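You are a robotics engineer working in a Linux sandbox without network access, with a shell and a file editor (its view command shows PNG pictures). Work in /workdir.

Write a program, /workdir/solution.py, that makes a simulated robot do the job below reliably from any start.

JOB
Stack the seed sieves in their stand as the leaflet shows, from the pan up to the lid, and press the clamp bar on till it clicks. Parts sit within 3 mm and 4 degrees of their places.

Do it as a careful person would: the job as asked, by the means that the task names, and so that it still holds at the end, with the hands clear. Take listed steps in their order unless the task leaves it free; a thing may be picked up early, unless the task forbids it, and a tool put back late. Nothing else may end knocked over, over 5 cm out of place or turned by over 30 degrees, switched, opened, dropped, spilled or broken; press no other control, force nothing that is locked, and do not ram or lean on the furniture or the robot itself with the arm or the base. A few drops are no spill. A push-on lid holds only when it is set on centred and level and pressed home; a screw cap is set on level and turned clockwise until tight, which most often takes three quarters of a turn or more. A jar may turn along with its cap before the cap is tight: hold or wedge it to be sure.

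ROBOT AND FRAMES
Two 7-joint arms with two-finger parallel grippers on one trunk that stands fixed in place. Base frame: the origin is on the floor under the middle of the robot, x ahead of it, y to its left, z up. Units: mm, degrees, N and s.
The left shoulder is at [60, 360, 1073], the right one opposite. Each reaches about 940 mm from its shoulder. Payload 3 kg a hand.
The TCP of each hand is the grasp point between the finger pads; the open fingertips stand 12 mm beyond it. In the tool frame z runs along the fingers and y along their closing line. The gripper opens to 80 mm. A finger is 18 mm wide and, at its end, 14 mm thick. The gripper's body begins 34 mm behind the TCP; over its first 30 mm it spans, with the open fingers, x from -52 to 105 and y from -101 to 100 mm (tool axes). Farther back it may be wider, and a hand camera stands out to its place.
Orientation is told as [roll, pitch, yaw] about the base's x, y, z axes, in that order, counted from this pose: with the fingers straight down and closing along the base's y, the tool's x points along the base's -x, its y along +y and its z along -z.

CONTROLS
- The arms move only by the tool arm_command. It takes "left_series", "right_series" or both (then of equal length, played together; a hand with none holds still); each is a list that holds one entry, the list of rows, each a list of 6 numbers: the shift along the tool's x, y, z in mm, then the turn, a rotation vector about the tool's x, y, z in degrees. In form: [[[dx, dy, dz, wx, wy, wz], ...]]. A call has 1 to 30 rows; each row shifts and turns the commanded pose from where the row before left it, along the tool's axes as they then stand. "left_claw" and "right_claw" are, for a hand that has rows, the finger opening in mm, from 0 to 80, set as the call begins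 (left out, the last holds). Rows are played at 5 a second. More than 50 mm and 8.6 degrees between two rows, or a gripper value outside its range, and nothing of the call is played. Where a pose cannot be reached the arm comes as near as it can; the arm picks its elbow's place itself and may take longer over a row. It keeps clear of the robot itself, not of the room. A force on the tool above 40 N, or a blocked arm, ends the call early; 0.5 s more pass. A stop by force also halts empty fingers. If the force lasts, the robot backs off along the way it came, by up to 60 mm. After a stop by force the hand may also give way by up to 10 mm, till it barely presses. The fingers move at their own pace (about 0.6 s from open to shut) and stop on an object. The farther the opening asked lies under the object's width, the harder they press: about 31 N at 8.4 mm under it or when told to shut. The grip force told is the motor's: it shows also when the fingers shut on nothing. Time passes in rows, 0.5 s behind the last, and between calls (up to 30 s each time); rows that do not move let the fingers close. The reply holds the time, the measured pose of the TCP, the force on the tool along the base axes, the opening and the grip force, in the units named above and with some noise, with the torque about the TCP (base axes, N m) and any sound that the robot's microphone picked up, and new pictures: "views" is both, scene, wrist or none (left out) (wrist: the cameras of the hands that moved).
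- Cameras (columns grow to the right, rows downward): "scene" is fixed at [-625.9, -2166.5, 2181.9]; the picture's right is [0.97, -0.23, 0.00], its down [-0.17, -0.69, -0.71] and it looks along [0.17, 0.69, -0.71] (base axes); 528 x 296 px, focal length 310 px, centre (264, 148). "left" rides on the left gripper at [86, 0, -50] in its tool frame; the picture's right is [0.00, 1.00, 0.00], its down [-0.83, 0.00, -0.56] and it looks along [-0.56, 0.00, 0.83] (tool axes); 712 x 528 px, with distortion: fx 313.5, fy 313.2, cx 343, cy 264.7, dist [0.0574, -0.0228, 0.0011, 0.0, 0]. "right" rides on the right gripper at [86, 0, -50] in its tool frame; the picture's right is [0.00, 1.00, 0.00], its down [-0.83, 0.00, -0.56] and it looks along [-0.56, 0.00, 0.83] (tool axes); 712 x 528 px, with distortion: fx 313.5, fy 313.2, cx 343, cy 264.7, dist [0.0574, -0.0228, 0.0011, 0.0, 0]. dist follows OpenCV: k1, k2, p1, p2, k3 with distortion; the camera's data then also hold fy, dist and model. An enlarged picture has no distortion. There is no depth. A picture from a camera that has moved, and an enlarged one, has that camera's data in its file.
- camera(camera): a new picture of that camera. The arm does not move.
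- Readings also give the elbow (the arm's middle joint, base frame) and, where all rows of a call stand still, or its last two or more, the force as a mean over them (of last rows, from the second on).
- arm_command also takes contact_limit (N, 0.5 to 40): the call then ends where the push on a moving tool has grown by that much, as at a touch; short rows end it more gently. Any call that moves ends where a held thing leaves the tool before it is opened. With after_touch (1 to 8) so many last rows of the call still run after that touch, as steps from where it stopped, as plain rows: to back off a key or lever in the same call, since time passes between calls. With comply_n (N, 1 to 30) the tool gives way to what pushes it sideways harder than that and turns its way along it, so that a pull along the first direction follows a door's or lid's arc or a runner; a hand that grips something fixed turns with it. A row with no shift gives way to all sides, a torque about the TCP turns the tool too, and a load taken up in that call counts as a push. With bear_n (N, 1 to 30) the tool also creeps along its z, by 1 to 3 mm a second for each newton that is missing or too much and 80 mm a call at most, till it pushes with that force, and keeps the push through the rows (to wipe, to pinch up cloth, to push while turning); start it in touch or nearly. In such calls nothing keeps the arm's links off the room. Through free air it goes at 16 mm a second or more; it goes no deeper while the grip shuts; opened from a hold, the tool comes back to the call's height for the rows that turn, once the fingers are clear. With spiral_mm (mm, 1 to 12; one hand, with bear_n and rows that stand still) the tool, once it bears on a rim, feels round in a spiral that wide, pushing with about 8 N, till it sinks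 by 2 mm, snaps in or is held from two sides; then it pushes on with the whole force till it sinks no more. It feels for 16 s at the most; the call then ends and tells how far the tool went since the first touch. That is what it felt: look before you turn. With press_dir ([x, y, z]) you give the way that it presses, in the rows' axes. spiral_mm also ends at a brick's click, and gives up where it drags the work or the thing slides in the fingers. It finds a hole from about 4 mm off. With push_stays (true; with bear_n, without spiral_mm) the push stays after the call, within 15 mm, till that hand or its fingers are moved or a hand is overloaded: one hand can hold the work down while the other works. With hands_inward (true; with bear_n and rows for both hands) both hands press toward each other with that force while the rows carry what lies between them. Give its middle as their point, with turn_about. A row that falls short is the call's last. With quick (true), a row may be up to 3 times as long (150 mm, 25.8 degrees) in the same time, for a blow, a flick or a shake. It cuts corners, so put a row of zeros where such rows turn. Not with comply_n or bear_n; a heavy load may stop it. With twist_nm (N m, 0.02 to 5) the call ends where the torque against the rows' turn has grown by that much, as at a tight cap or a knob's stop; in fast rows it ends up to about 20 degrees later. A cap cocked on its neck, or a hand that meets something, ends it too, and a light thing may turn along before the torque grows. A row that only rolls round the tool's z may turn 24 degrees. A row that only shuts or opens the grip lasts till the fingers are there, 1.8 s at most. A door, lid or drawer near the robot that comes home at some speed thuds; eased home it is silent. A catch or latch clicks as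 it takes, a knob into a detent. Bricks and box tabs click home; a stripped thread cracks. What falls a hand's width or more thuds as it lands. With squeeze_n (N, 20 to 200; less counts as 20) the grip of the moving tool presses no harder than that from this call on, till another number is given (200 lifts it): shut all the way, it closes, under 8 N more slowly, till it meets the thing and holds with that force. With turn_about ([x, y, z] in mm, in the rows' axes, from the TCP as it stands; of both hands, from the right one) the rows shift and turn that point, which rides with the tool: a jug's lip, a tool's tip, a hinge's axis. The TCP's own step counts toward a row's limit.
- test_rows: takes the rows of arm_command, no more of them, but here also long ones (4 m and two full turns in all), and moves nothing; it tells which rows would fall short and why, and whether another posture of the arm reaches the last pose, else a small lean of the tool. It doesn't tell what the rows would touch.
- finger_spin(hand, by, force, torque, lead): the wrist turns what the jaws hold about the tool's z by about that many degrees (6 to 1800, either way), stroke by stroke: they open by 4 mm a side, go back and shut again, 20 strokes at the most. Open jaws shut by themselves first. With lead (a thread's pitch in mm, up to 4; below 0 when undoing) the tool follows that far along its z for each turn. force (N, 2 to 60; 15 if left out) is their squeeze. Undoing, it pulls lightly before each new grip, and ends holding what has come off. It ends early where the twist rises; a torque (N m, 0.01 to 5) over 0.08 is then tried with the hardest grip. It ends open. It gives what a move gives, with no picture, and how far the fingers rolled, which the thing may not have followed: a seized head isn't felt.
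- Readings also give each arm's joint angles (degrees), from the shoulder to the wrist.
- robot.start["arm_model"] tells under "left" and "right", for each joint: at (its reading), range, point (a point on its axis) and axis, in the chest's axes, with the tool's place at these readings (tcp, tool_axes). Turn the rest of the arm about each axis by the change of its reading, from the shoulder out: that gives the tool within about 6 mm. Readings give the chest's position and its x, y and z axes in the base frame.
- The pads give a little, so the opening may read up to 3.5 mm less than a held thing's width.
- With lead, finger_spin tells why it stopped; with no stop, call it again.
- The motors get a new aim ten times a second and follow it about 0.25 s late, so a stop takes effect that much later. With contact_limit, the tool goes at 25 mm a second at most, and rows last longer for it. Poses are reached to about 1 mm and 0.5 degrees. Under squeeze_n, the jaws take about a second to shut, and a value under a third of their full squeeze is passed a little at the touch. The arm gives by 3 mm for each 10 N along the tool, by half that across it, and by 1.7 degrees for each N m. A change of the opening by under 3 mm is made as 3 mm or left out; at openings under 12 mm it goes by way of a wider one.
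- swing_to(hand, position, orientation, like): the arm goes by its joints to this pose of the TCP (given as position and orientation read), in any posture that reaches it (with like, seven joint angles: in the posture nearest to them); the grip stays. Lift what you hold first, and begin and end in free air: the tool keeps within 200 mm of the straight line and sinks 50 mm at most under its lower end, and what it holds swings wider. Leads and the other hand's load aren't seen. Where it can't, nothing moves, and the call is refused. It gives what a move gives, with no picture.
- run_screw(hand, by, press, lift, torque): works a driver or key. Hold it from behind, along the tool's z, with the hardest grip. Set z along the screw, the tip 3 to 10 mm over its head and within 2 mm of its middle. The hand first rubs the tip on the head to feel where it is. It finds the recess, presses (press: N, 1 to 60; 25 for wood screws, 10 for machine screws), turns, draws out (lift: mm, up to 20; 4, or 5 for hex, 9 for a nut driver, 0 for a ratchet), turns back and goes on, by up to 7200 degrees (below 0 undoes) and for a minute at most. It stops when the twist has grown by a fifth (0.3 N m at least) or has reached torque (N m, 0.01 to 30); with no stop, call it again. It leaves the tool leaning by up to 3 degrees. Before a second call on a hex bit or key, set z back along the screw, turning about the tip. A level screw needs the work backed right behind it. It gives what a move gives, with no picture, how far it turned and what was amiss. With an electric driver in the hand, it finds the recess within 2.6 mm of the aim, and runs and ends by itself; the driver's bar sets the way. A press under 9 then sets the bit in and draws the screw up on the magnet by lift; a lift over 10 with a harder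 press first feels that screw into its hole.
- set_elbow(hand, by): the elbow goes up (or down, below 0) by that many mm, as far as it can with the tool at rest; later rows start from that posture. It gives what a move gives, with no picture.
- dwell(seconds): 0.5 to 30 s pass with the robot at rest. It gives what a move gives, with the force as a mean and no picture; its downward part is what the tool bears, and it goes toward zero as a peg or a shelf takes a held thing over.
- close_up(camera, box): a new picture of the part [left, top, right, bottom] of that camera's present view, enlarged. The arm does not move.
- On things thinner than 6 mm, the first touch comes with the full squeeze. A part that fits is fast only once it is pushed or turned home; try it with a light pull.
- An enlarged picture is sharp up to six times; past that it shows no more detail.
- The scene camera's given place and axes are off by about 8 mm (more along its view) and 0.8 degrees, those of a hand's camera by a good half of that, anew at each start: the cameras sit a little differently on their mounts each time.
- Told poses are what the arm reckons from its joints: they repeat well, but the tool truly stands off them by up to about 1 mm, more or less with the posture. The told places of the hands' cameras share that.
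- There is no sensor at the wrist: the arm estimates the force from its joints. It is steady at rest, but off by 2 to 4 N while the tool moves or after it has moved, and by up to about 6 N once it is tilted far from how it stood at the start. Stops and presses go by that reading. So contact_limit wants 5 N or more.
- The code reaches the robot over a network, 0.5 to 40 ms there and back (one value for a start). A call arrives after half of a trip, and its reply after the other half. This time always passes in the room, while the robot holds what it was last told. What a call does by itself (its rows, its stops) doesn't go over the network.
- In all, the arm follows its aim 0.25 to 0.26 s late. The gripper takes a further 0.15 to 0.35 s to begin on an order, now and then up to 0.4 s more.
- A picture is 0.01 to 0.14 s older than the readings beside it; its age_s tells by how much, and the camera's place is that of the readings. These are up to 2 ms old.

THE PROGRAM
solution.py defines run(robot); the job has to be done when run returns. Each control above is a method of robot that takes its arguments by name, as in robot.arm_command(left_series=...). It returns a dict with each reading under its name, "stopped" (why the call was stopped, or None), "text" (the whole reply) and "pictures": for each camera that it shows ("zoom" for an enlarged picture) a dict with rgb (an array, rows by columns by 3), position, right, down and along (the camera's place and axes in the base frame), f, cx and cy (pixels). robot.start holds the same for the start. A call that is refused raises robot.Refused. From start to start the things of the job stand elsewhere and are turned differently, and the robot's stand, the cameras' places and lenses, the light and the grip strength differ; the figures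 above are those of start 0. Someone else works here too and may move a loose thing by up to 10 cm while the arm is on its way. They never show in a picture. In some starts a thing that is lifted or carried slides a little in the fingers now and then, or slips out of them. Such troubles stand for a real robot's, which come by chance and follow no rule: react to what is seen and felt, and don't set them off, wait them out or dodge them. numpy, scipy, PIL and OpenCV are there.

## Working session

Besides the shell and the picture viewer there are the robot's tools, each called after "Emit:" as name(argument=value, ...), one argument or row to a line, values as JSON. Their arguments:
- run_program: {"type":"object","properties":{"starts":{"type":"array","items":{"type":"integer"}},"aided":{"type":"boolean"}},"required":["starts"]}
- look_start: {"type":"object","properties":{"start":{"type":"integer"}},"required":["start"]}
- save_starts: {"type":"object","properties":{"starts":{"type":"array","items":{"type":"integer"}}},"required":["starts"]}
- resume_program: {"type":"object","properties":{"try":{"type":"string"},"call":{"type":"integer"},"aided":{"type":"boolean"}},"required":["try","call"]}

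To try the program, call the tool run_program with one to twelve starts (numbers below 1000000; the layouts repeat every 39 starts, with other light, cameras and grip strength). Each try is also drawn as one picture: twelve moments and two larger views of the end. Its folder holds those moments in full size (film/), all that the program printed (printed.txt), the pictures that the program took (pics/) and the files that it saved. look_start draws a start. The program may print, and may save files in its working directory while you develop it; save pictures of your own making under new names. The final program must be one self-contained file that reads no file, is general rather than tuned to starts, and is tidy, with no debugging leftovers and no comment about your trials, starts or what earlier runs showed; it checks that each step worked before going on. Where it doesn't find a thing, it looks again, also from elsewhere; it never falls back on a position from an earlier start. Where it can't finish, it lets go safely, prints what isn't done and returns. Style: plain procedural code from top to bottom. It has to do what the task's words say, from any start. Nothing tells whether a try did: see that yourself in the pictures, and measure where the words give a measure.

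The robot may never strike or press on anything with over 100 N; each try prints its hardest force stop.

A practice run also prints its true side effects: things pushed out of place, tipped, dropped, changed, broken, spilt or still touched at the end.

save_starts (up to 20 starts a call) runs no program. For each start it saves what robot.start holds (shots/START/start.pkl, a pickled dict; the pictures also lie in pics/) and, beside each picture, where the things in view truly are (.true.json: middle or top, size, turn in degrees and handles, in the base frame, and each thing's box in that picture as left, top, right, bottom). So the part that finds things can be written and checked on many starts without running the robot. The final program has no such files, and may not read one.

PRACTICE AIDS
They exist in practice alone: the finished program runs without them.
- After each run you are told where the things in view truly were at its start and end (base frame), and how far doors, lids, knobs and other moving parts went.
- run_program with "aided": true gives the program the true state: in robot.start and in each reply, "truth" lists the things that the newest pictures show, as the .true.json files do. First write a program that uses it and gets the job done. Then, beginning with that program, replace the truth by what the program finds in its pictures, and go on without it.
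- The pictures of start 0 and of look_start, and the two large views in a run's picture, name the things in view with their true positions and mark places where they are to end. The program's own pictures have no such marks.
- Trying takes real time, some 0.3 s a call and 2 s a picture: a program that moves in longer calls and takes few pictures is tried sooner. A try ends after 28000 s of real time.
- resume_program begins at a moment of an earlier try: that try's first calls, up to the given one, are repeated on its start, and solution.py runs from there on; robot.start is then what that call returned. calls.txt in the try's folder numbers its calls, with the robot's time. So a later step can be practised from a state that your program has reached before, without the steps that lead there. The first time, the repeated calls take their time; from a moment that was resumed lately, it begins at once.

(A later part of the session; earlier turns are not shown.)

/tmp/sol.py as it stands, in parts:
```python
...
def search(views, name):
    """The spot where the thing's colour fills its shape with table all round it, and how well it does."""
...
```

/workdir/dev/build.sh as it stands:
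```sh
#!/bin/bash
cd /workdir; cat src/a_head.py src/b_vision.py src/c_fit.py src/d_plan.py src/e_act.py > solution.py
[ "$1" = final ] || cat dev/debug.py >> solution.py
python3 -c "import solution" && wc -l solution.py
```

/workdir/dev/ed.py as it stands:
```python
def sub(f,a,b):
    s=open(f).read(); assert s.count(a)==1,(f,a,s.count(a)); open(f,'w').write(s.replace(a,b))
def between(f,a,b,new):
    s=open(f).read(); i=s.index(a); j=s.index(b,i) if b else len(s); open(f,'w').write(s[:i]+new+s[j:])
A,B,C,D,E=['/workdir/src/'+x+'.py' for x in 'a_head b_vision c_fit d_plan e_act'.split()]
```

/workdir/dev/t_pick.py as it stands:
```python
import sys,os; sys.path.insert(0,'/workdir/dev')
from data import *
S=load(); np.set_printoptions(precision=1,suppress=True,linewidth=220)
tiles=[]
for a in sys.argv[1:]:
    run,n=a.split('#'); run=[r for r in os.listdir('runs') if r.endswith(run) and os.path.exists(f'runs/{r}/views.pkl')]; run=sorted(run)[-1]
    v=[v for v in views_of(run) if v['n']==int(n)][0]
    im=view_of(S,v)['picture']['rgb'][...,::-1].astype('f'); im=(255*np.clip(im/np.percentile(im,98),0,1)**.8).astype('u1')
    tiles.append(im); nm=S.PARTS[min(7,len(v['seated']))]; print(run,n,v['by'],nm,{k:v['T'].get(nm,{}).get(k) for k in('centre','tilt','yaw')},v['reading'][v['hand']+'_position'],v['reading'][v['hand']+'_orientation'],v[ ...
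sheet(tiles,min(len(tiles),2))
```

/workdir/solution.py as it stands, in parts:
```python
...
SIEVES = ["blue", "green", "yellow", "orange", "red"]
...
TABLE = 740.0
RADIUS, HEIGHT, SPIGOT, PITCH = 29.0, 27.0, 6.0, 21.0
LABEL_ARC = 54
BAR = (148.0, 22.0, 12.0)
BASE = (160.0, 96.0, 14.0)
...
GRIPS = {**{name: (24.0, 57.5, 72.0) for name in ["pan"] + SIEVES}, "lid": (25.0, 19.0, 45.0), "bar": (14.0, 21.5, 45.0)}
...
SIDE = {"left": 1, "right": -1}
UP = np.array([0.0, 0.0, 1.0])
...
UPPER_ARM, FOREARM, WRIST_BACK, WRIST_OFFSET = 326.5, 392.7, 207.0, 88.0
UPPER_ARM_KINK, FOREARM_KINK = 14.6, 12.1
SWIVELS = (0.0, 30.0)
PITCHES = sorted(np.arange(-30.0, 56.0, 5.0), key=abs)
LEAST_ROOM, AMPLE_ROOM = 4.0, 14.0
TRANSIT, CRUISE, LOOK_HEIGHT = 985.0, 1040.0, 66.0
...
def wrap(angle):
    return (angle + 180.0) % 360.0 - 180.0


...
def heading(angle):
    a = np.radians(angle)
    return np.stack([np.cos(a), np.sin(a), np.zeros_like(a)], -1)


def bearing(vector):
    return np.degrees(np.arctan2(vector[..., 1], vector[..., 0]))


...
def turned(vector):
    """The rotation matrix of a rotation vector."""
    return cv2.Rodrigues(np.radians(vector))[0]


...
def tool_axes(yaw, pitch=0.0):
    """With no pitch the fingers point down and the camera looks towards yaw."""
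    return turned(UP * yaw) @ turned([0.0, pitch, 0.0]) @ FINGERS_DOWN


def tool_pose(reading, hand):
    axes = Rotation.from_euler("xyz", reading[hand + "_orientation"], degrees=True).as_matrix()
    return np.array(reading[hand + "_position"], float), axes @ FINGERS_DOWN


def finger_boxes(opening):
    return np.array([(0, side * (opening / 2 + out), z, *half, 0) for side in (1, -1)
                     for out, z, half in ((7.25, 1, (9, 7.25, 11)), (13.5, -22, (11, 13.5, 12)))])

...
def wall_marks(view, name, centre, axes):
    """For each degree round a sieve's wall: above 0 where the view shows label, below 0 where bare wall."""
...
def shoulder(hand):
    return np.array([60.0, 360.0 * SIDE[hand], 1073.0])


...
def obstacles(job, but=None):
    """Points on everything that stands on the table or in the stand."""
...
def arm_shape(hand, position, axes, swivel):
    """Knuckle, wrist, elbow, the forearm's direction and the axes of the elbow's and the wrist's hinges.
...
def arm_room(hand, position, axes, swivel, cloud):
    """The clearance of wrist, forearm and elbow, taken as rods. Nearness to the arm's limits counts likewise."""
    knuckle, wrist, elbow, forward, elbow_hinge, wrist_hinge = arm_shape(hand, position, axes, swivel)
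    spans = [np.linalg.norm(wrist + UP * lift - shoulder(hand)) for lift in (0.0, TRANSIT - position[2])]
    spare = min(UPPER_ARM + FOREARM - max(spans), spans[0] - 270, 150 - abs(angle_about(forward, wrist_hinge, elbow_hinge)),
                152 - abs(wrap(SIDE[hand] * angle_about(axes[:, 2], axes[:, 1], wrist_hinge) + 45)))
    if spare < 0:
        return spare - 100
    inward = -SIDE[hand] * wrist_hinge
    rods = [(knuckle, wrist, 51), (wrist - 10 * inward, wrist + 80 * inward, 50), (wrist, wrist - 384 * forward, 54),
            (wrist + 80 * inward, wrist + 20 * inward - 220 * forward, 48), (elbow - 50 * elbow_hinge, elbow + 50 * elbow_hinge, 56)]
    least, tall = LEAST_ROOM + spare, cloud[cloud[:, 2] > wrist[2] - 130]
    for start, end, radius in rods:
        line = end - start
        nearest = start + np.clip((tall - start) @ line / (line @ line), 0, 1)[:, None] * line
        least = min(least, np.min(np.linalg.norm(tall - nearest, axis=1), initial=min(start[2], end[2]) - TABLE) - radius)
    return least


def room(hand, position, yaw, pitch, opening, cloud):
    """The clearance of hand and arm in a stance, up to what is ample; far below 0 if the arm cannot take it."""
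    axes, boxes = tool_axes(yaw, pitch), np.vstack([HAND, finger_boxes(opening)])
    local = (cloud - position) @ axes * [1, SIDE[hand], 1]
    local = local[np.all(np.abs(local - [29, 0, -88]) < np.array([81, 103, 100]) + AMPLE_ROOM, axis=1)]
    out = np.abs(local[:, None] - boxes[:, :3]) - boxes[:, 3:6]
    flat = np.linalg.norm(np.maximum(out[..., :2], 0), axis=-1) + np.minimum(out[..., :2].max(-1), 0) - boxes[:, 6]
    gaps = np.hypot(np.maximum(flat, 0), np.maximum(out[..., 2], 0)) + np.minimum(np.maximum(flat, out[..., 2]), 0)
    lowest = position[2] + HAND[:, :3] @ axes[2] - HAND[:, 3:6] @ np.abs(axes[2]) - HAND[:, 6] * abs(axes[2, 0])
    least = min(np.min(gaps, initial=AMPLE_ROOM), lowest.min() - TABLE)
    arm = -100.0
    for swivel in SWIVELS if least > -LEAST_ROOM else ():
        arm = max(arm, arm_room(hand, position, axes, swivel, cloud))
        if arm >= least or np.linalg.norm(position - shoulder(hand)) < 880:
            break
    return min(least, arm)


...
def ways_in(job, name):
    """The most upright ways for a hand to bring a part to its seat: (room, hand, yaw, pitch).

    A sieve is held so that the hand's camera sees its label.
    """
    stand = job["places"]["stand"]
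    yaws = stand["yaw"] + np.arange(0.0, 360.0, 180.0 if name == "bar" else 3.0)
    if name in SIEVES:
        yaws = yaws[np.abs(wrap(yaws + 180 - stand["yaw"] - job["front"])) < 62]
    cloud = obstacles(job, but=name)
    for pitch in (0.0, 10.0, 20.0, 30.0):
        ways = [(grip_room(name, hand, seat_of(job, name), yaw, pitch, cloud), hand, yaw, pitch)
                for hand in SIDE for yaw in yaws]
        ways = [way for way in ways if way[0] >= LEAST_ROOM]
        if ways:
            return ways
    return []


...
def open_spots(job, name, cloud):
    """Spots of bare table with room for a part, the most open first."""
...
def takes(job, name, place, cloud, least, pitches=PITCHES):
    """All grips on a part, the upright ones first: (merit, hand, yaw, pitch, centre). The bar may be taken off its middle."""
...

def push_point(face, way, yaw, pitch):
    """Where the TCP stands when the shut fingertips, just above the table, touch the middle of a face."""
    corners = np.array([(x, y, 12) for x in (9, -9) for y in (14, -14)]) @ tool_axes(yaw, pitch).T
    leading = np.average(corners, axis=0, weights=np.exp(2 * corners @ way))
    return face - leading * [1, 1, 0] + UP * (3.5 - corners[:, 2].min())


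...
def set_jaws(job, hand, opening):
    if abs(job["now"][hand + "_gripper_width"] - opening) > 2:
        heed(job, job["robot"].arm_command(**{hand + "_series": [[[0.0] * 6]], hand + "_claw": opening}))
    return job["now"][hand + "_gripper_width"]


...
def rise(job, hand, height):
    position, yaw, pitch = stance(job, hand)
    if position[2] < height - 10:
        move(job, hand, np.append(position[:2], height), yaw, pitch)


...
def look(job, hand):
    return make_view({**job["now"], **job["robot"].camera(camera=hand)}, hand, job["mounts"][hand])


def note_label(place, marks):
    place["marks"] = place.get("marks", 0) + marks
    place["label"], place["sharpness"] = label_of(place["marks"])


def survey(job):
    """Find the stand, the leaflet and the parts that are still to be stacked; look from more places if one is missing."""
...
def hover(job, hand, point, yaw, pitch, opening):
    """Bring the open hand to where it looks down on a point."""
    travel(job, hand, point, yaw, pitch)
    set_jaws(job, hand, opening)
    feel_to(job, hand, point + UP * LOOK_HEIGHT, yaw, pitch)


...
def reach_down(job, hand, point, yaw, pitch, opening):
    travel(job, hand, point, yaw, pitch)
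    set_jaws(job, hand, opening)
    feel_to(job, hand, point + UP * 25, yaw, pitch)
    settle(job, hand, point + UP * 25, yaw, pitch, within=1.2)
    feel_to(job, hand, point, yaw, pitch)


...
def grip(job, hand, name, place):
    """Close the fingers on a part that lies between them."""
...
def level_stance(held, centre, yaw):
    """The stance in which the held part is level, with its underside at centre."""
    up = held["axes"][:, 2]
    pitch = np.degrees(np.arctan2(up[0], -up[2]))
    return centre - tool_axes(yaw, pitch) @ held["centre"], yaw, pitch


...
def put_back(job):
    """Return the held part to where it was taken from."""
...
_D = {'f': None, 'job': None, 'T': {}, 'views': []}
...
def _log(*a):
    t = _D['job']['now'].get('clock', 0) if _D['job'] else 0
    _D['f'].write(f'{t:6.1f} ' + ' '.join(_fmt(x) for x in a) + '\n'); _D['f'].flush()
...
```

```bash
cd /workdir && cat > dev/t_bias.py <<'E'
import sys,glob,re,numpy as np
np.set_printoptions(precision=2,suppress=True,linewidth=200)
R={}
def vec(s): return np.array([float(x) for x in s.split()])
for d in sorted(sum([glob.glob(f'/workdir/runs/{p}*') for p in sys.argv[1:]],[])):
    try: L=open(d+'/log.txt').read().split('\n')
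    except OSError: continue
    for l in L:
        m=re.search(r'#\d+ (?:swing )?([lr]) .*-> \[([^]]*)\] \[([^]]*)\]',l)
        if m: hand=m[1]; yaw=np.radians(vec(m[3])[2]); F=np.array([[np.cos(yaw),np.sin(yaw),0],[-np.sin(yaw),np.cos(yaw),0],[0,0,1]]); continue
        m=re.search(r'held \{name=(\w+).*err\[([^]]*)\]',l)
        if m: name=m[1]; held=vec(m[2]); continue
        m=re.search(r'fit (base|stand) .* q ([\d.]+) err\[([^]]*)\]',l)
        if m: base=vec(m[3]); continue
        m=re.search(r'aim .*?err\[([^]]*)\]',l)
        if m: aim=vec(m[1]); rec=(F@held,F@base,held,base); continue
        if 'touch_down left' in l and 'rec' in dir() and rec:
            R.setdefault(name if name in('pan','lid','bar') else 'sieve',[]).append(np.concatenate(rec)); rec=None
for k,v in R.items():
    v=np.array(v); print(k,len(v)); print('  cam frame  held',np.median(v[:,:3],0),v[:,:3].std(0),' base',np.median(v[:,3:6],0),v[:,3:6].std(0),' diff',np.median(v[:,:2]-v[:,3:5],0),(v[:,:2]-v[:,3:5]).std(0))
    print('  world      held',np.median(v[:,6:9],0),' base',np.median(v[:,9:],0))
E
python3 dev/t_bias.py 014 015 016 018
```

```text
pan 34
  cam frame  held [-0.21  0.34  0.5 ] [0.74 0.76 0.39]  base [0.03 0.34 0.1 ] [0.69 0.7  0.39]  diff [-0.17  0.08] [0.38 0.45]
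  world      held [-0.25  0.1   0.5 ]  base [-0.3 -0.1  0.1]
sieve 175
  cam frame  held [-0.54  0.1   0.7 ] [0.67 0.55 0.57]  base [ 0.19  0.1  -1.6 ] [0.65 0.67 0.48]  diff [-0.77  0.06] [0.64 0.5 ]
  world      held [-0.4 -0.1  0.7]  base [ 0.   0.  -1.6]
lid 33
  cam frame  held [-0.08  0.31  0.4 ] [0.71 0.65 0.78]  base [ 0.11 -0.   -1.7 ] [0.65 0.6  0.58]  diff [-0.29  0.1 ] [0.64 0.53]
  world      held [-0.1  0.1  0.4]  base [ 0.   0.3 -1.7]
bar 33
  cam frame  held [-0.14  0.03  0.4 ] [0.62 0.6  0.4 ]  base [-0.01  0.12 -1.6 ] [0.69 0.57 0.67]  diff [-0.1   0.11] [0.57 0.69]
  world      held [0.1 0.  0.4]  base [ 0.2  0.  -1.6]
```

```bash
cd /workdir && cat > dev/t_yaw.py <<'E'
import sys,glob,re,numpy as np
np.set_printoptions(precision=2,suppress=True,linewidth=200)
def vec(s): return np.array([float(x) for x in s.split()])
def w(a): return (a+90)%180-90
R=[];P=[]
for d in sorted(sum([glob.glob(f'/workdir/runs/{p}*') for p in sys.argv[1:]],[])):
    try: L=open(d+'/log.txt').read().split('\n')
    except OSError: continue
    for l in L:
        m=re.search(r'#\d+ (?:swing )?([lr]) .*-> \[([^]]*)\] \[([^]]*)\]',l)
        if m: yaw=vec(m[3])[2]; continue
        m=re.search(r'held \{name=(\w+).*label=([\d.]+).*true yaw ([-\d.]+)',l)
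        if m: hl=float(m[2]); he=w(yaw+hl+90-float(m[3])); continue
        m=re.search(r'fit (base|stand) .*yaw ([-\d.]+) tilt.*true yaw ([-\d.]+)',l)
        if m: sy=float(m[3]); se=w(float(m[2])-sy); continue
        m=re.search(r'^ *[\d.]+ +stand \{.*yaw=([-\d.]+).*true yaw ([-\d.]+)',l)
        if m: sv=w(float(m[1])-float(m[2])); continue
        m=re.search(r'fit (\w+) .*err\[([^]]*)\] true yaw ([-\d.]+)',l)
        if m: ty=float(m[3]); e=vec(m[2]); continue
        m=re.search(r'(SEATED|not seated) (\w+) .*label=([\d.]+) sharpness=([-\d.]+)',l)
        if m:
            R.append((he,sv,se,w(ty-sy),w(float(m[3])+90-ty),hl-180))
            if abs(R[-1][3])>2.5 or m[1]!='SEATED' or abs(R[-1][4])>2: print(d[-12:],m[2],m[1],np.array(R[-1]),m[4])
R=np.array(R); print(len(R),'held err, survey stand err, close stand err, final true err, stack look err'); print(R.mean(0),R.std(0))
for s in (R[:,5]<0,R[:,5]>0): print(R[s].mean(0),R[s].std(0))
print(np.histogram(R[:,3],np.arange(-5.5,6))[0])
E
python3 dev/t_yaw.py 014 015 016 018 | grep -v start120
```

```text
015_start102 yellow SEATED [ 1.4  -0.43 -0.45 -2.    3.   54.  ] 0.40
/015_start97 green SEATED [ -1.5   -0.53  -0.27   1.    -3.   -60.  ] 0.41
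/015_start99 orange SEATED [ -2.4    0.86   0.35   3.    -1.   -52.  ] 0.60
016_start112 blue SEATED [ -1.5    0.46   0.19   3.    -2.   -55.  ] 0.46
018_start117 yellow SEATED [ 2.6  -0.37 -0.41 -3.    2.   55.  ] 0.38
018_start119 green not seated [ 1.3   0.21  0.02  5.    1.   54.  ] 0.37
018_start151 yellow SEATED [ -2.4    0.49   0.36   3.    -2.   -39.  ] 0.91
018_start151 orange not seated [ -1.4    0.49   0.34   6.    -2.   -39.  ] 0.93
186 held err, survey stand err, close stand err, final true err, stack look err
[ 1.2  -0.03  0.04  0.92 -0.01  1.74] [ 5.9   0.35  0.33  3.03  1.46 53.79]
[ -1.36   0.     0.05   1.5   -1.33 -50.22] [1.22 0.37 0.34 1.66 0.64 7.67]
[ 3.8  -0.06  0.03  0.34  1.35 54.84] [ 7.45  0.32  0.31  3.88  0.54 14.51]
[ 0  0  1 23 44 20 53 27  3  0  1]
```

```bash
cd /workdir && python3 dev/t_pick.py 018_start116#28 018_start120#71
```

```text
018_start116 28 ['fetch', 'inspect'] pan {'centre': [625.0, -253.0, 753.0], 'tilt': 0, 'yaw': 97.0} [861.2, -37.9, 767.1] [-0.2, -30.4, 32.0] 72.1
018_start120 71 ['line_up', 'look_at_held'] blue {'centre': [305.0, -7.0, 805.0], 'tilt': 0, 'yaw': -75.0} [305.5, -6.9, 816.3] [0.1, 0.8, 47.9] 57.1
```

View /workdir/view/m.png

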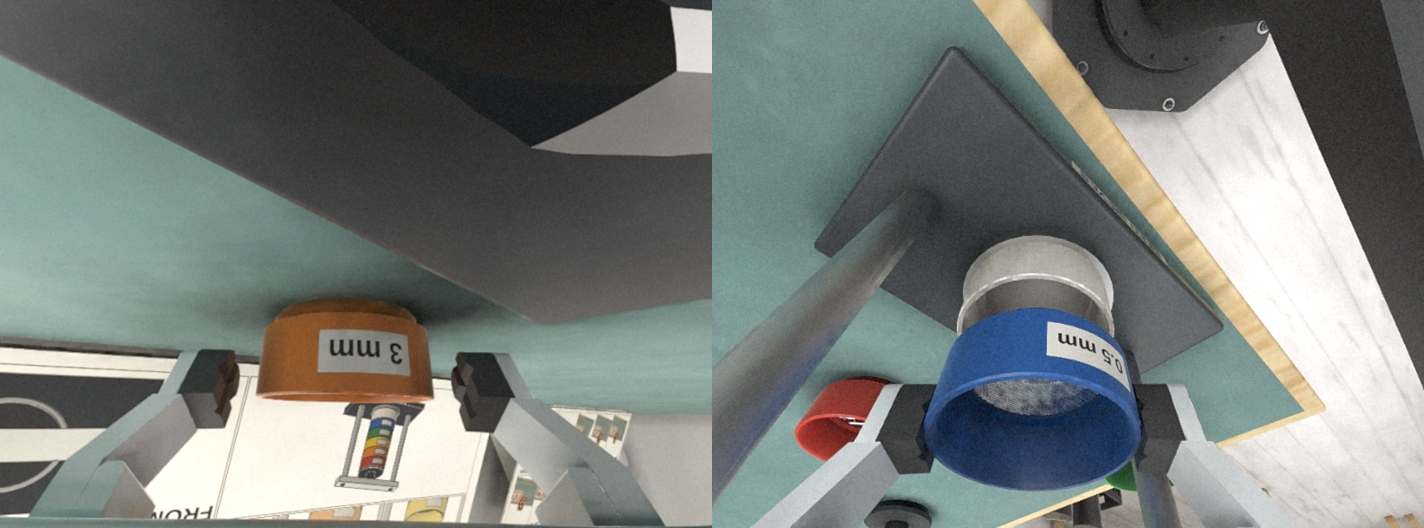

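```bash
cd /workdir && PYTHONPATH=dev python3 - <<'E'
from ed import *
sub(A,"LABEL_ARC = 54","LABEL_ARC = 52")
sub(A,'''RADIUS, HEIGHT, SPIGOT, PITCH = 29.0, 27.0, 6.0, 21.0
''','''RADIUS, HEIGHT, SPIGOT, PITCH = 29.0, 27.0, 6.0, 21.0
FOOT_RADIUS, DISC_TOP, KNOB_RADIUS = 23.5, 9.0, 9.5
''')
sub(A,'''def tool_pose(''','''def level_pitch(up):
    """The hand's pitch at which a direction in the tool frame points up."""
    return np.degrees(np.arctan2(up[0], -up[2]))


def tool_pose(''')
sub(A,'''def finger_boxes(''','''def hull_points(name, step):
    """Points on the rims of a round part, or the corners of the bar, in its own frame."""
    if name == "bar":
        return np.array(list(product((0.5, -0.5), (0.5, -0.5), (0.0, 1.0)))) * BAR
    rings = [(FOOT_RADIUS, 0.0), (RADIUS, SPIGOT)] + ([(RADIUS, DISC_TOP), (KNOB_RADIUS, HEIGHT)] if name == "lid" else [(RADIUS, HEIGHT)])
    return np.concatenate([heading(np.arange(0.0, 360.0, step)) * radius + UP * z for radius, z in rings])


def waist(name):
    """The middle of a part's widest portion, in its own frame."""
    return UP * {"lid": SPIGOT, "bar": BAR[2] / 2}.get(name, (SPIGOT + HEIGHT) / 2)


def resting(name, spot, axes):
    """The middle of a part's underside when it touches the table with these axes, its waist over a spot."""
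    return np.append((spot - axes @ waist(name))[:2], TABLE - np.min(hull_points(name, 10.0) @ axes[2]))


def finger_boxes(''')
sub(E,'''    up = held["axes"][:, 2]
    pitch = np.degrees(np.arctan2(up[0], -up[2]))
''','''    pitch = level_pitch(held["axes"][:, 2])
''')
sub(D,'''def push_point(''','''def righting_plan(job, name, place, cloud, least):
    """A way to take a part that is not level by its waist, turn it towards upright and lay it on an open spot, or None."""
    middle, opening, grips = place["centre"] + place["axes"] @ waist(name), GRIPS["pan"][2], []
    for hand, yaw, pitch in product(SIDE, np.arange(0.0, 360.0, 4.0), PITCHES):
        tool = tool_axes(yaw, pitch)
        own = tool.T @ place["axes"]
        point = np.maximum(middle - 5 * tool[:, 2], [-np.inf, -np.inf, TABLE + (15 if name == "bar" else 23)])
        askew = abs(own[1, 0 if name == "bar" else 2])
        if askew < 0.1 and (free := room(hand, point, yaw, pitch, opening, cloud)) >= least:
            lean = np.clip(level_pitch(own[:, 2]), min(PITCHES), max(PITCHES))
            merit = free - abs(level_pitch(own[:, 2]) - lean) / 3 - (abs(pitch) + abs(lean)) / 8 - 50 * askew
            grips.append((merit, hand, yaw, pitch, point, lean))
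    spots = open_spots(job, name, cloud)[:40]
    for _, hand, yaw, pitch, point, lean in sorted(grips, key=lambda grip: -grip[0])[:20]:
        for spot, turn in product(spots, (0, 30, -30, 60, -60, 90, -90, 135, -135, 180)):
            carried = tool_axes(yaw + turn, lean) @ tool_axes(yaw, pitch).T
            rest = resting(name, spot, carried @ place["axes"]) + carried @ (point - place["centre"])
            if room(hand, rest + UP * 2, yaw + turn, lean, opening, cloud) > LEAST_ROOM and rest[2] > TABLE + 14:
                return {"hand": hand, "yaw": yaw, "pitch": pitch, "point": point, "rest": (rest, yaw + turn, lean)}
    return None


def push_point(''')
sub(D,'''    spare = min(UPPER_ARM + FOREARM''','''    high_elbow = arm_shape(hand, np.append(position[:2], CRUISE), axes, swivel)[2] if spans[0] < 450 else elbow
    spare = min(ELBOW_OUT - abs(high_elbow[1]), UPPER_ARM + FOREARM''')
sub(D,'''if arm >= least or np.linalg.norm(position - shoulder(hand)) < 880:''','''if arm >= least or 500 < np.linalg.norm(position - shoulder(hand)) < 880:''')
sub(A,'''SWIVELS = (0.0, 30.0)
''','''SWIVELS, ELBOW_OUT = (0.0, 30.0), 440.0
''')
sub(E,'''        if name in SIEVES:
            note_label(held, wall_marks(view, name, centre, axes))''','''        if name in SIEVES:
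            note_label(held, wall_marks(view, name, centre, axes))''')
sub(E,'''place.get("marks", 0) + marks''','''place.get("marks", 0) / 4 + marks''')
E
cat > dev/exp_tip.py <<'E'

def _true(name):
    return np.array(_D['T'][name]['centre'], float)
def _flip(job, name, axes):
    fake = axes @ turned([180., 0, 0]); mid = _true(name) + axes @ (waist(name) - UP * 13.5)
    job['places'].pop(name, None); cloud = obstacles(job)
    if name == 'lid': mid[2] = max(mid[2], TABLE + 7)
    place = {'centre': mid - fake @ waist(name), 'axes': fake}
    plan = righting_plan(job, name, place, cloud, 5); _log('plan', name, plan)
    hand = plan['hand']
    if name == 'lid' and axes[2, 2] > .9: plan['point'][2] = TABLE + 22
    reach_down(job, hand, plan['point'], plan['yaw'], plan['pitch'], 72.)
    w = set_jaws(job, hand, 0.)
    rest = plan['rest']
    job['held'] = {'name': 'pan' if w > 50 else 'lid', 'from': (rest[0], *rest[1:])}
    carried = tool_axes(*rest[1:]) @ tool_axes(plan['yaw'], plan['pitch']).T
    put_back(job); rise(job, hand, 900); look(job, hand)
    up = carried @ axes[:, 2]; t = _D['T'][name]; _log('now', name, t, up)
    job['places'][name] = {'centre': np.append(t['centre'][:2], TABLE), 'yaw': None}
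    return turned(t['tilt'] * heading(bearing(up) + 90))
def _exp(robot):
    job = {"robot": robot, "now": robot.start, "hand": "left", "held": None, "seated": [], "front": 90.,
           "places": {}, "surveyed": False, "mounts": {hand: np.zeros(6) for hand in SIDE}, "sights": []}
    for hand in SIDE: rise(job, hand, CRUISE + 60)
    survey(job); poses = {}
    for name, n in FLIPS:
        axes = np.eye(3)
        try:
            for k in range(n): axes = _flip(job, name, axes)
        except Exception as e: _log('fail', name, _tb.format_exc()); job['held'] = None
        poses[name] = axes; print(name, _D['T'][name], axes[:, 2].round(2))
    places = dict(job['places']); survey(job); job['places'] = places
    _pk.dump(poses, open('poses.pkl', 'wb'))
    for name, n in FLIPS:
        c = np.append(_true(name)[:2], TABLE); done = []
        for take in sorted(takes(job, name, {'centre': c, 'yaw': None}, obstacles(job, name), 6, (0.,)), key=lambda t: -t[0]):
            if all(abs(wrap(take[2] - y)) > 70 for y in done) and len(done) < 3:
                done.append(take[2]); _log('LOOK', name); hover(job, take[1], c + UP * 24, take[2], 0., 72.); look(job, take[1])
_run = _exp
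E
dev/build.sh; echo "FLIPS=[('blue',1),('green',2),('pan',1),('red',2),('lid',1),('yellow',1)]" >> solution.py; cat dev/exp_tip.py >> solution.py
```

```text
1278 solution.py
```

Emit:
run_program(
  starts=[0],
  aided=true,
)

```text
start 0: the program ran to its end; ended at 656 s after 248 calls; force stops 0; side effects: sv red on the floor; picture: runs/019_start0/film.png
truly, at the start (base frame, mm): sieve stand middle [797.0, -87.0, 832.0], turned -12.0 degrees; seed pan middle [725.0, -237.0, 753.0], turned -8.0 degrees; blue sieve middle [614.0, 112.0, 753.0], turned -47.0 degrees; green sieve middle [727.0, 34.0, 753.0], turned -103.0 degrees; yellow sieve middle [642.0, 202.0, 753.0], turned -9.0 degrees; orange sieve middle [633.0, 7.0, 753.0], turned 81.0 degrees; red sieve middle [630.0, -142.0, 753.0], turned 138.0 degrees; sieve lid middle [678.0, -348.0, 753.0], turned 83.0 degrees; clamp bar middle [844.0, -258.0, 746.0], turned 99.0 degrees
truly, at the end (base frame, mm): sieve stand middle [797.0, -87.0, 832.0], turned -12.0 degrees; seed pan middle [626.0, -257.0, 753.0], turned -36.0 degrees; blue sieve middle [659.0, 378.0, 753.0], turned -47.0 degrees; green sieve middle [805.0, 145.0, 753.0], turned -168.0 degrees; yellow sieve middle [712.0, 162.0, 753.0], turned -44.0 degrees; orange sieve middle [633.0, 7.0, 753.0], turned 81.0 degrees; sieve lid middle [670.0, -314.0, 753.0], turned 145.0 degrees; clamp bar middle [844.0, -258.0, 746.0], turned 99.0 degrees; leaflet middle [1031.0, -46.0, 873.0], turned -88.0 degrees
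blue {'name': 'blue sieve', 'centre': [659.0, 378.0, 753.0], 'size': [59.0, 59.0, 27.0], 'yaw': -47.0, 'tilt': 0, 'foot_top_z': [740.0, 767.0]} [0. 0. 1.]
green {'name': 'green sieve', 'centre': [805.0, 145.0, 753.0], 'size': [59.0, 59.0, 27.0], 'yaw': -168.0, 'tilt': 0, 'foot_top_z': [740.0, 767.0]} [0. 0. 1.]
pan {'name': 'seed pan', 'centre': [651.0, -285.0, 753.0], 'size': [59.0, 59.0, 27.0], 'yaw': 4.0, 'tilt': 0, 'foot_top_z': [740.0, 767.0]} [0. 0. 1.]
red {'name': 'red sieve', 'centre': [724.0, 111.0, 1027.0], 'size': [59.0, 59.0, 27.0], 'yaw': -75.0, 'tilt': 14, 'foot_top_z': [1005.0, 1049.0]} [0. 0. 1.]
lid {'name': 'sieve lid', 'centre': [678.0, -348.0, 753.0], 'size': [58.0, 58.0, 26.0], 'yaw': 83.0, 'tilt': 0, 'foot_top_z': [740.0, 766.0]} [0. 0. 1.]
yellow {'name': 'yellow sieve', 'centre': [712.0, 162.0, 753.0], 'size': [59.0, 59.0, 27.0], 'yaw': -44.0, 'tilt': 0, 'foot_top_z': [740.0, 767.0]} [0. 0. 1.]
```

```bash
cd /workdir && grep -v "fit \|picture" runs/019_start0/log.txt | awk '$1>25 && $1<215' | sed 's/elbow.*//' | cut -c1-210 | head -90
```

```text
  38.3       #17 swing l -> [615.5 112.9 1039.4] [0.2 -24.9 -148.2] J (18 22 0 93 19 83 -135) w 80.00   
  40.2       #18 l 4  -> [615.8 113.5 986.2] [-0.2 -25.2 -148.0] F [0.1 1.5 1.3] w 80.00   
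  41.5       #19 l 1 {left_claw=72.00} -> [615.9 113.4 986.0] [-0.1 -25.2 -148.0] F [-0.2 1.5 0.4] w 72.00   
  42.5       #20 l 5 {contact_limit=9.00} -> [615.9 113.6 787.1] [-0.1 -25.2 -148.0] F [0.2 -0.7 -0.9] w 72.00   
  50.9       #21 l 1 {contact_limit=9.00} -> [615.8 113.1 763.0] [-0.2 -24.6 -148.0] F [-0.2 1.2 0.9] w 72.00   
  52.4       #22 l 1 {left_claw=0.00} -> [615.8 113.1 763.2] [-0.2 -24.6 -147.6] F [0.1 1.1 1.4] w 57.10   
  54.1       #23 l 12  -> [615.2 114.9 1040.6] [0.3 -24.7 -147.8] F [0.2 1.0 -1.7] w 57.10   
  57.0       #24 swing l -> [624.4 356.9 1040.1] [0.1 54.8 -147.8] J (6 -4 -4 137 -95 28 -63) w 57.10   
  60.5       #25 l 4  -> [624.6 356.2 985.4] [-0.3 55.1 -148.2] F [2.3 0.4 -0.8] w 57.10   
  61.9       #26 l 8 {contact_limit=9.00} -> [625.2 356.0 787.5] [0.1 55.3 -148.1] F [1.2 1.0 0.3] w 57.10   
  70.3       #27 l 9 {contact_limit=6.00} -> [624.3 356.3 773.4] [0.1 55.1 -148.0] F [-0.1 1.6 4.7] w 57.10   
  72.6       #28 l 1 {left_claw=72.00} -> [624.2 356.1 773.4] [0.1 54.9 -148.1] F [2.0 1.3 -1.3] w 72.20   
  74.1       #29 l 3  -> [623.6 356.6 836.8] [0.1 54.9 -148.1] F [0.7 2.1 -0.5] w 72.20   
  75.4       #30 l 3  -> [623.6 356.8 900.1] [0.0 54.9 -148.1] F [0.8 2.3 -0.5] w 72.20   
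  76.5 now blue {name=blue sieve centre=(659.00 378.00 753.00) size=(59.00 59.00 27.00) yaw=-47.00 tilt=0 foot_top_z=(740.00 767.00)} [-0.8 -0.5 0.2]
  76.5 plan green {hand=left yaw=256.00 pitch=-25.00 point=[727.5 36.1 763.0] rest=([775.5 115.3 773.6] 226.00 55.00)}
  76.5       #32 l 6  -> [623.5 356.3 1040.0] [0.1 54.8 -148.1] F [1.5 3.3 -0.9] w 72.20   
  80.2       #33 swing l -> [727.5 36.3 1039.5] [0.0 -25.0 -104.1] J (19 36 1 74 26 70 -93) w 72.20   
  83.8       #34 l 4  -> [727.8 35.6 985.6] [0.1 -25.1 -104.1] F [0.4 0.1 -0.3] w 72.20   
  85.1       #35 l 5 {contact_limit=9.00} -> [726.9 36.5 788.0] [0.1 -25.0 -104.1] F [0.7 -0.4 -1.1] w 72.20   
  93.5       #36 l 1 {contact_limit=9.00} -> [727.4 36.4 763.1] [0.1 -25.0 -104.1] F [0.2 1.2 -1.2] w 72.20   
  95.0       #37 l 1 {left_claw=0.00} -> [727.5 36.4 762.7] [-0.3 -25.1 -103.6] F [-0.3 2.1 -1.2] w 57.90   
  96.6       #38 l 12  -> [726.8 35.7 1039.8] [0.2 -25.0 -103.8] F [-0.4 -1.5 -2.9] w 57.90   
  99.6       #39 swing l -> [775.0 115.7 1040.1] [0.2 55.2 -133.9] J (29 34 0 84 -63 62 -73) w 57.90   
 102.3       #40 l 4  -> [775.7 114.4 985.3] [-0.5 54.9 -134.4] F [-0.8 1.6 -3.3] w 57.90   
 103.7       #41 l 8 {contact_limit=9.00} -> [776.1 115.3 787.7] [0.3 55.1 -133.7] F [2.4 0.1 -1.6] w 57.90   
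 112.0       #42 l 9 {contact_limit=6.00} -> [775.0 114.7 774.2] [0.3 55.1 -133.7] F [0.8 -0.2 -0.7] w 57.90 stopped in row 9 (left hand): the force on the tool changed by as much as was asked; the c  
 114.5       #43 l 1 {left_claw=72.00} -> [775.0 114.8 774.2] [0.3 55.1 -133.7] F [0.9 -0.1 -0.9] w 71.80   
 115.7       #44 l 3  -> [775.4 115.6 839.8] [-0.5 54.8 -134.3] F [0.5 2.8 -0.5] w 71.80   
 116.9       #45 l 3  -> [774.8 115.6 899.9] [0.2 55.0 -133.8] F [1.7 2.1 -0.9] w 71.80   
 118.0 now green {name=green sieve centre=(815.00 152.00 753.00) size=(59.00 59.00 27.00) yaw=-138.00 tilt=0 foot_top_z=(740.00 767.00)} [-0.7 -0.7 0.2]
 118.0 plan green {hand=left yaw=256.00 pitch=-25.00 point=[815.5 154.1 763.0] rest=([775.5 115.3 773.6] 226.00 55.00)}
 118.0       #47 l 6  -> [775.0 116.1 1040.0] [0.2 55.0 -133.8] F [1.2 2.0 -2.5] w 71.80   
 121.6       #48 swing l -> [770.1 161.1 1040.0] [-0.1 -24.9 -104.1] J (10 39 -1 68 26 77 -102) w 71.80   
 124.4       #49 l 5  -> [815.7 153.9 985.0] [-0.1 -25.1 -103.9] F [0.4 -0.4 -0.3] w 71.80   
 126.1       #50 l 5 {contact_limit=9.00} -> [816.4 154.0 788.3] [0.0 -25.1 -103.9] F [-0.3 0.6 -0.1] w 71.80   
 134.5       #51 l 1 {contact_limit=9.00} -> [815.5 154.2 762.6] [0.0 -25.1 -103.9] F [-0.6 -1.1 0.5] w 71.80   
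 136.0       #52 l 1 {left_claw=0.00} -> [815.8 154.0 762.3] [0.3 -25.1 -104.0] F [-1.7 -0.2 -0.8] w 57.30   
 137.6       #53 l 12  -> [814.9 153.9 1040.7] [-0.2 -24.7 -103.8] F [-0.2 0.4 1.2] w 57.30   
 140.6       #54 swing l -> [775.8 115.0 1040.0] [0.1 55.0 -133.8] J (30 34 -1 84 -62 62 -74) w 57.30   
 143.4       #55 l 4  -> [774.7 115.2 985.4] [0.1 55.0 -134.3] F [1.6 -1.3 0.6] w 57.30   
 144.7       #56 l 8 {contact_limit=9.00} -> [775.9 115.9 788.6] [0.1 54.9 -133.7] F [0.2 0.8 0.0] w 57.30   
 153.1       #57 l 10 {contact_limit=6.00} -> [775.7 115.5 773.1] [0.0 54.9 -133.7] F [1.1 1.5 0.5] w 57.30 stopped in row 10 (left hand): the force on the tool changed by as much as was asked; the   
 155.9       #58 l 1 {left_claw=72.00} -> [775.7 115.5 773.1] [0.0 54.9 -133.7] F [1.0 1.6 0.0] w 72.20   
 156.8       #59 l 3  -> [775.3 115.6 839.0] [-0.1 54.9 -133.9] F [1.7 1.9 -1.4] w 72.20   
 157.9       #60 l 3  -> [774.9 115.5 899.1] [-0.1 54.8 -133.8] F [-0.3 2.0 -2.4] w 72.20   
 159.0 now green {name=green sieve centre=(805.00 145.00 753.00) size=(59.00 59.00 27.00) yaw=-168.00 tilt=0 foot_top_z=(740.00 767.00)} [-0.7 -0.7 0.2]
 159.0 plan pan {hand=right yaw=92.00 pitch=-25.00 point=[725.1 -239.1 763.0] rest=([626.5 -234.5 773.7] 122.00 55.00)}
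 159.0       #62 l 6  -> [775.2 114.6 1041.0] [-0.1 54.8 -133.8] F [2.2 2.6 0.2] w 72.20   
 163.1       #63 swing l -> [539.6 350.6 1299.3] [0.1 -0.1 -90.0] J (2 -12 -1 99 0 94 -89) w 72.20   
 165.3       #64 swing r -> [725.2 -238.5 1040.3] [0.1 -24.8 92.0] J (3 24 2 92 27 65 -99) w 80.00   
 167.0       #65 r 4  -> [725.0 -239.7 985.2] [-0.2 -25.3 92.1] F [3.5 0.9 3.0] w 80.00   
 168.3       #66 r 1 {right_claw=72.00} -> [724.9 -239.6 984.5] [-0.2 -25.3 92.1] F [3.3 0.4 2.5] w 72.00   
 169.4       #67 r 5 {contact_limit=9.00} -> [725.1 -239.4 788.2] [0.0 -24.9 92.1] F [3.3 0.4 3.3] w 72.00   
 177.8       #68 r 1 {contact_limit=9.00} -> [724.8 -239.0 763.4] [0.0 -24.9 92.0] F [3.5 0.3 2.7] w 72.00   
 179.3       #69 r 1 {right_claw=0.00} -> [724.8 -239.0 762.8] [0.0 -24.9 92.0] F [3.8 -0.2 2.9] w 57.10   
 180.9       #70 r 12  -> [725.0 -240.3 1040.4] [0.1 -24.8 92.0] F [4.5 0.7 0.5] w 57.10   
 183.9       #71 swing r -> [627.0 -234.2 1039.9] [-0.1 55.2 121.9] J (26 8 0 121 -65 65 -58) w 57.10   
 186.7       #72 r 4  -> [625.5 -233.9 985.5] [0.3 54.8 122.2] F [-4.4 -2.2 1.8] w 57.10   
 188.1       #73 r 8 {contact_limit=9.00} -> [627.3 -234.8 788.1] [-0.3 55.1 121.7] F [-5.0 -3.2 1.4] w 57.10   
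 196.4       #74 r 9 {contact_limit=6.00} -> [626.4 -234.5 772.2] [-0.3 55.1 121.7] F [-5.5 -2.2 1.9] w 57.10 stopped in row 9 (right hand): the force on the tool changed by as much as was asked; the   
 199.0       #75 r 1 {right_claw=72.00} -> [626.4 -234.5 772.2] [-0.3 55.1 121.7] F [-5.8 -2.5 1.5] w 72.20   
 200.1       #76 r 3  -> [626.9 -234.5 837.7] [0.4 54.7 122.3] F [-5.1 -3.0 0.1] w 72.20   
 201.2       #77 r 3  -> [626.1 -234.1 900.6] [0.4 54.7 122.3] F [-4.1 -3.7 -1.7] w 72.20   
 202.3 now pan {name=seed pan centre=(651.00 -285.00 753.00) size=(59.00 59.00 27.00) yaw=4.00 tilt=0 foot_top_z=(740.00 767.00)} [-0.5 0.8 0.2]
 202.3 plan red {hand=right yaw=76.00 pitch=-25.00 point=[629.5 -144.1 763.0] rest=([683.7 121.6 773.6] 166.00 55.00)}
 202.3       #79 r 6  -> [625.6 -234.6 1040.1] [-0.2 55.0 121.8] F [-4.2 -2.9 -0.2] w 72.20   
 207.4       #80 swing r -> [629.6 -143.6 1040.1] [0.1 -24.9 75.8] J (12 7 5 118 30 45 -79) w 72.20   
 210.4       #81 r 4  -> [629.6 -144.7 986.0] [0.0 -24.9 75.9] F [3.3 -0.2 0.5] w 72.20   
 211.7       #82 r 5 {contact_limit=9.00} -> [629.7 -143.8 787.0] [0.0 -25.2 76.3] F [3.4 -0.4 1.6] w 72.20   
```

```bash
cd /workdir && cat > dev/t_slips.py <<'E'
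import sys,glob,re
for d in sorted(sum([glob.glob(f'/workdir/runs/{p}*') for p in sys.argv[1:]],[])):
    try: L=open(d+'/log.txt').read().split('\n')
    except OSError: continue
    for i,l in enumerate(L):
        if 'slipped out' in l and ('next_move' in l or 'put_back' in l):
            j=max(k for k in range(i) if '#' in L[k] and '->' in L[k]); name=[re.search(r'PLAN (\w+)',x)[1] for x in L[:i] if 'PLAN' in x][-1]
            g=max(k for k in range(i) if 'claw=0.00' in L[k])
            after=[x for x in L[i:] if re.match(r' *[\d.]+ +'+name+r' \{',x)][:1]
            print(d[-12:],name,f"dt {float(L[j].split()[0])-float(L[g].split()[0]):.0f}",re.sub(r' +',' ',re.sub(r' F \[.*| J .*','',L[j][7:]))[:80],'|',re.sub(r'yaw=.*true yaw','',after[0][10:]) if after else None)
E
python3 dev/t_slips.py 014 015 016 018 | cut -c1-190; grep -B3 -A1 "left the tool" runs/019_start0/log.txt | cut -c1-200
```

```text
/014_start91 pan dt 8  #50 r 5 {contact_limit=9.00} -> [692.5 -175.0 880.3] [-0.1 0.1 31.9] | None
/015_start93 orange dt 2  #120 r 12 -> [632.9 -86.9 1039.9] [-0.4 0.0 -160.2] |  orange {centre=[623.5 -80.7 740.0]  35.0 tilt 0
/015_start93 orange dt 5  #147 swing r -> [597.8 -63.2 1041.9] [0.0 0.1 134.7] |  orange {centre=[602.2 -68.7 740.0]  -37.0 tilt 0
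/015_start93 red dt 2  #197 l 12 -> [441.9 118.4 846.8] [0.0 -0.2 -71.8] |  red {centre=[442.5 118.2 740.0]  146.0 tilt 0
/015_start94 red dt 6  #195 l 5 -> [746.2 4.7 992.8] [-0.1 5.0 50.2] |  red {centre=[733.4 18.0 740.0]  39.0 tilt 0
/015_start95 blue dt 5  #47 swing r -> [546.6 26.1 1045.9] [-0.2 0.2 -17.0] |  blue {centre=[574.2 -144.7 740.0]  114.0 tilt 0
/015_start96 red dt 2  #281 l 12 -> [707.7 47.9 1030.5] [-0.4 0.2 -126.0] |  red {centre=[719.0 94.9 740.0]  168.0 tilt 90
/015_start97 green dt 4  #73 swing l -> [405.0 49.0 1055.1] [-0.4 0.2 179.1] |  green {centre=[398.9 45.8 740.0]  33.0 tilt 0
/015_start97 red dt 2  #178 r 12 -> [772.8 -87.6 995.6] [0.3 0.0 -64.9] |  red {centre=[778.8 -86.9 740.0]  -131.0 tilt 0
/015_start98 blue dt 2  #66 r 12 -> [688.9 -180.6 863.5] [-0.2 0.4 130.2] |  blue {centre=[690.1 -181.4 740.0]  97.0 tilt 0
/015_start99 yellow dt 2  #90 l 12 -> [816.4 81.6 869.0] [-0.1 5.0 162.3] |  yellow {centre=[819.7 80.4 740.0]  -117.0 tilt 0
/015_start99 red dt 2  #186 r 11 -> [863.0 -45.7 1037.0] [0.0 29.9 -167.9] |  red {centre=[873.7 -40.3 740.0]  -129.0 tilt 0
/015_start99 red dt 2  #212 r 11 -> [859.6 -42.7 1040.2] [0.1 29.9 -168.0] |  red {centre=[870.7 -39.4 740.0]  -134.0 tilt 0
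016_start104 red dt 5  #137 swing l -> [805.4 85.9 1039.2] [0.3 4.9 162.2] |  red {centre=[791.5 87.6 740.0]  -98.0 tilt 0
016_start105 yellow dt 5  #96 swing r -> [689.9 -57.2 1042.5] [-0.6 0.0 41.9] |  yellow {centre=[696.5 -63.5 740.0]  6.0 tilt 0
016_start109 pan dt 9  #30 r 5 {contact_limit=9.00} -> [478.5 1.8 917.2] [0.1 0.4 52.3] |  pan {centre=[508.2 -62.7 740.0]  -140.0 tilt 19
016_start110 blue dt 2  #83 l 12 -> [630.8 -117.5 961.9] [0.2 0.1 -23.0] |  blue {centre=[663.1 -127.3 740.0]  -55.0 tilt 0
016_start114 lid dt 2  #201 l 12 -> [553.1 88.8 939.3] [0.0 0.1 9.9] |  lid {centre=[552.6 89.0 740.0]  174.0 tilt 0
016_start115 pan dt 8  #30 r 5 {contact_limit=9.00} -> [528.4 -21.6 858.7] [-0.2 0.1 19.8] | None
016_start115 orange dt 2  #148 r 12 -> [726.9 -31.2 1006.8] [0.1 0.3 41.0] |  orange {centre=[734.4 -28.0 740.0]  -17.0 tilt 0
018_start118 red dt 2  #183 l 12 -> [772.5 127.4 903.2] [0.2 -0.2 172.0] |  red {centre=[776.0 125.3 740.0]  112.0 tilt 0
018_start118 lid dt 2  #253 l 12 -> [689.4 121.3 1039.6] [-0.2 0.1 -0.1] |  lid {centre=[687.6 121.1 740.0]  -142.0 tilt 0
018_start121 orange dt 5  #169 swing r -> [434.7 63.6 1041.0] [0.3 0.3 109.4] |  orange {centre=[428.9 48.9 740.0]  -39.0 tilt 0
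018_start122 lid dt 2  #204 r 12 -> [330.1 -143.2 864.7] [0.2 0.0 129.7] |  lid {centre=[331.0 -143.0 740.0]  103.0 tilt 0
018_start122 bar dt 1  #279 r 12 -> [703.8 -104.7 833.0] [0.0 0.0 -163.6] |  bar {centre=[649.2 -120.8 740.0]  17.0 tilt 0
018_start125 red dt 2  #150 r 12 -> [739.9 -118.2 963.6] [0.1 10.2 -167.7] |  red {centre=[750.0 -98.4 740.0]  78.0 tilt 0
018_start128 bar dt 2  #273 l 12 -> [360.6 60.6 952.5] [0.0 0.0 14.5] |  bar {centre=[375.6 1.3 740.0]  -160.0 tilt 0
018_start151 red dt 2  #167 r 12 -> [700.5 105.0 858.6] [-0.4 -0.1 57.8] |  red {centre=[702.2 103.6 740.0]  -67.0 tilt 0
 281.2       #112 r 5 {contact_limit=9.00} -> [678.3 -350.6 787.6] [-0.4 -25.0 76.3] F [3.6 -0.4 2.0] w 71.80   elbow (316 -381 1275)
 289.6       #113 r 1 {contact_limit=9.00} -> [677.8 -350.4 761.8] [0.2 -24.9 75.6] F [2.1 -1.1 2.7] w 71.80   elbow (327 -384 1259)
 291.1       #114 r 1 {right_claw=0.00} -> [677.8 -350.5 762.0] [0.2 -24.9 75.6] F [2.1 -1.1 2.6] w 56.00   elbow (327 -384 1259)
 292.8       #115 r 12  -> [677.0 -350.2 801.0] [0.1 -25.0 76.0] F [3.5 -0.3 0.2] w 46.10 stopped in row 2 (right hand): the held thing left the tool; the commanded pose is now the  elbow (309 -381 12
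 293.7 !! rise it slipped out of the fingers
```

```bash
cd /workdir && grep -v "fit \|picture" runs/019_start0/log.txt | awk '$1>211 && $1<275' | sed 's/elbow.*//' | cut -c1-230 | head -40
```

```text
 211.7       #82 r 5 {contact_limit=9.00} -> [629.7 -143.8 787.0] [0.0 -25.2 76.3] F [3.4 -0.4 1.6] w 72.20   
 220.1       #83 r 1 {contact_limit=9.00} -> [629.7 -143.7 763.0] [0.0 -25.2 76.3] F [3.1 -0.2 2.2] w 72.20   
 221.6       #84 r 1 {right_claw=0.00} -> [629.5 -143.7 763.0] [0.0 -25.2 75.9] F [3.4 -0.5 2.7] w 57.60   
 223.6       #85 r 12  -> [629.0 -143.3 1039.6] [0.0 -25.1 75.9] F [4.7 0.0 1.2] w 57.60   
 226.6       #86 swing r -> [683.3 121.6 1039.7] [0.1 54.9 166.1] J (45 35 -1 84 -66 49 -80) w 57.60   
 229.6       #87 r 4  -> [684.0 121.3 985.7] [0.0 54.8 166.0] F [-0.8 -3.0 1.5] w 57.60   
 230.9       #88 r 8 {contact_limit=9.00} -> [684.7 121.8 788.3] [-0.1 55.3 165.9] F [-2.2 -2.9 1.7] w 57.60   
 239.3       #89 r 9 {contact_limit=6.00} -> [683.1 121.6 772.9] [-0.2 55.3 165.7] F [-1.8 -2.6 4.7] w 57.60   
 241.6       #90 r 1 {right_claw=72.00} -> [682.6 120.9 770.6] [-0.2 54.8 165.8] F [-1.1 -2.4 2.6] w 71.50   
 242.6       #91 r 3  -> [682.9 120.6 836.3] [-0.1 54.8 165.9] F [-0.9 -3.0 0.0] w 71.50   
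 243.7       #92 r 3  -> [682.5 121.0 899.6] [0.6 54.9 166.6] F [-0.8 -1.8 -0.6] w 71.50   
 244.8 now red {name=red sieve centre=(740.00 116.00 753.00) size=(59.00 59.00 27.00) yaw=-91.00 tilt=0 foot_top_z=(740.00 767.00)} [-1.0 0.2 0.2]
 244.8 plan red {hand=right yaw=68.00 pitch=-25.00 point=[739.2 114.0 763.0] rest=([683.9 122.4 773.7] 158.00 55.00)}
 244.8       #94 r 6  -> [682.3 121.4 1040.5] [-0.2 54.9 165.9] F [-0.4 -3.4 0.5] w 71.50   
 248.6       #95 swing r -> [724.5 105.5 1039.9] [0.0 -25.1 68.0] J (33 41 0 70 19 50 -45) w 71.50   
 251.3       #96 r 4  -> [740.2 113.8 984.7] [-0.1 -25.0 68.1] F [3.6 -1.5 0.8] w 71.50   
 252.8       #97 r 5 {contact_limit=9.00} -> [738.0 113.5 788.5] [-0.2 -25.0 68.1] F [4.2 -0.6 1.1] w 71.50   
 261.1       #98 r 1  -> [739.4 114.3 787.1] [0.4 -25.0 67.9] F [3.4 -0.6 0.5] w 71.50   
 261.9       #99 r 1 {contact_limit=9.00} -> [739.3 113.5 763.6] [-0.1 -25.0 68.1] F [2.5 -0.3 1.5] w 71.50   
 263.3       #100 r 1 {right_claw=0.00} -> [739.3 113.4 763.6] [-0.1 -25.0 68.1] F [2.4 -0.4 1.4] w 57.90   
 265.0       #101 r 12  -> [739.1 113.8 1039.9] [-0.1 -24.9 68.1] F [3.6 -0.6 -0.4] w 57.90   
 267.9 REFUSED swing_to it found no way there; nothing moved
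 267.9       #103 r 15  -> [730.0 114.9 1040.2] [0.1 -13.1 81.2] F [3.8 0.3 0.2] w 57.90   
 269.1       #104 r 13  -> [729.0 113.9 1039.8] [0.0 -12.7 81.8] F [2.9 0.3 1.5] w 57.90   
 270.0       #105 r 13  -> [727.1 113.1 1038.2] [0.1 -12.2 82.2] F [2.8 0.1 0.9] w 57.90   
 270.7       #106 r 13  -> [725.6 112.3 1038.1] [-0.2 -11.4 83.1] F [3.2 1.0 0.4] w 57.90   
 271.4       #107 r 13  -> [725.0 111.3 1037.1] [-0.2 -10.9 83.6] F [2.6 0.8 0.0] w 57.90   
 272.2 !! put_back the hand did not get there
 272.2 fail red Traceback (most recent call last):
 272.2 plan lid {hand=right yaw=76.00 pitch=-25.00 point=[677.5 -350.1 763.0] rest=([675.1 123.7 773.9] 166.00 55.00)}
 272.2 REFUSED swing_to it found no way there; nothing moved
 272.2       #109 r 19  -> [678.8 -349.6 1041.1] [0.1 -25.0 76.1] F [3.4 0.4 0.0] w 57.90   
```

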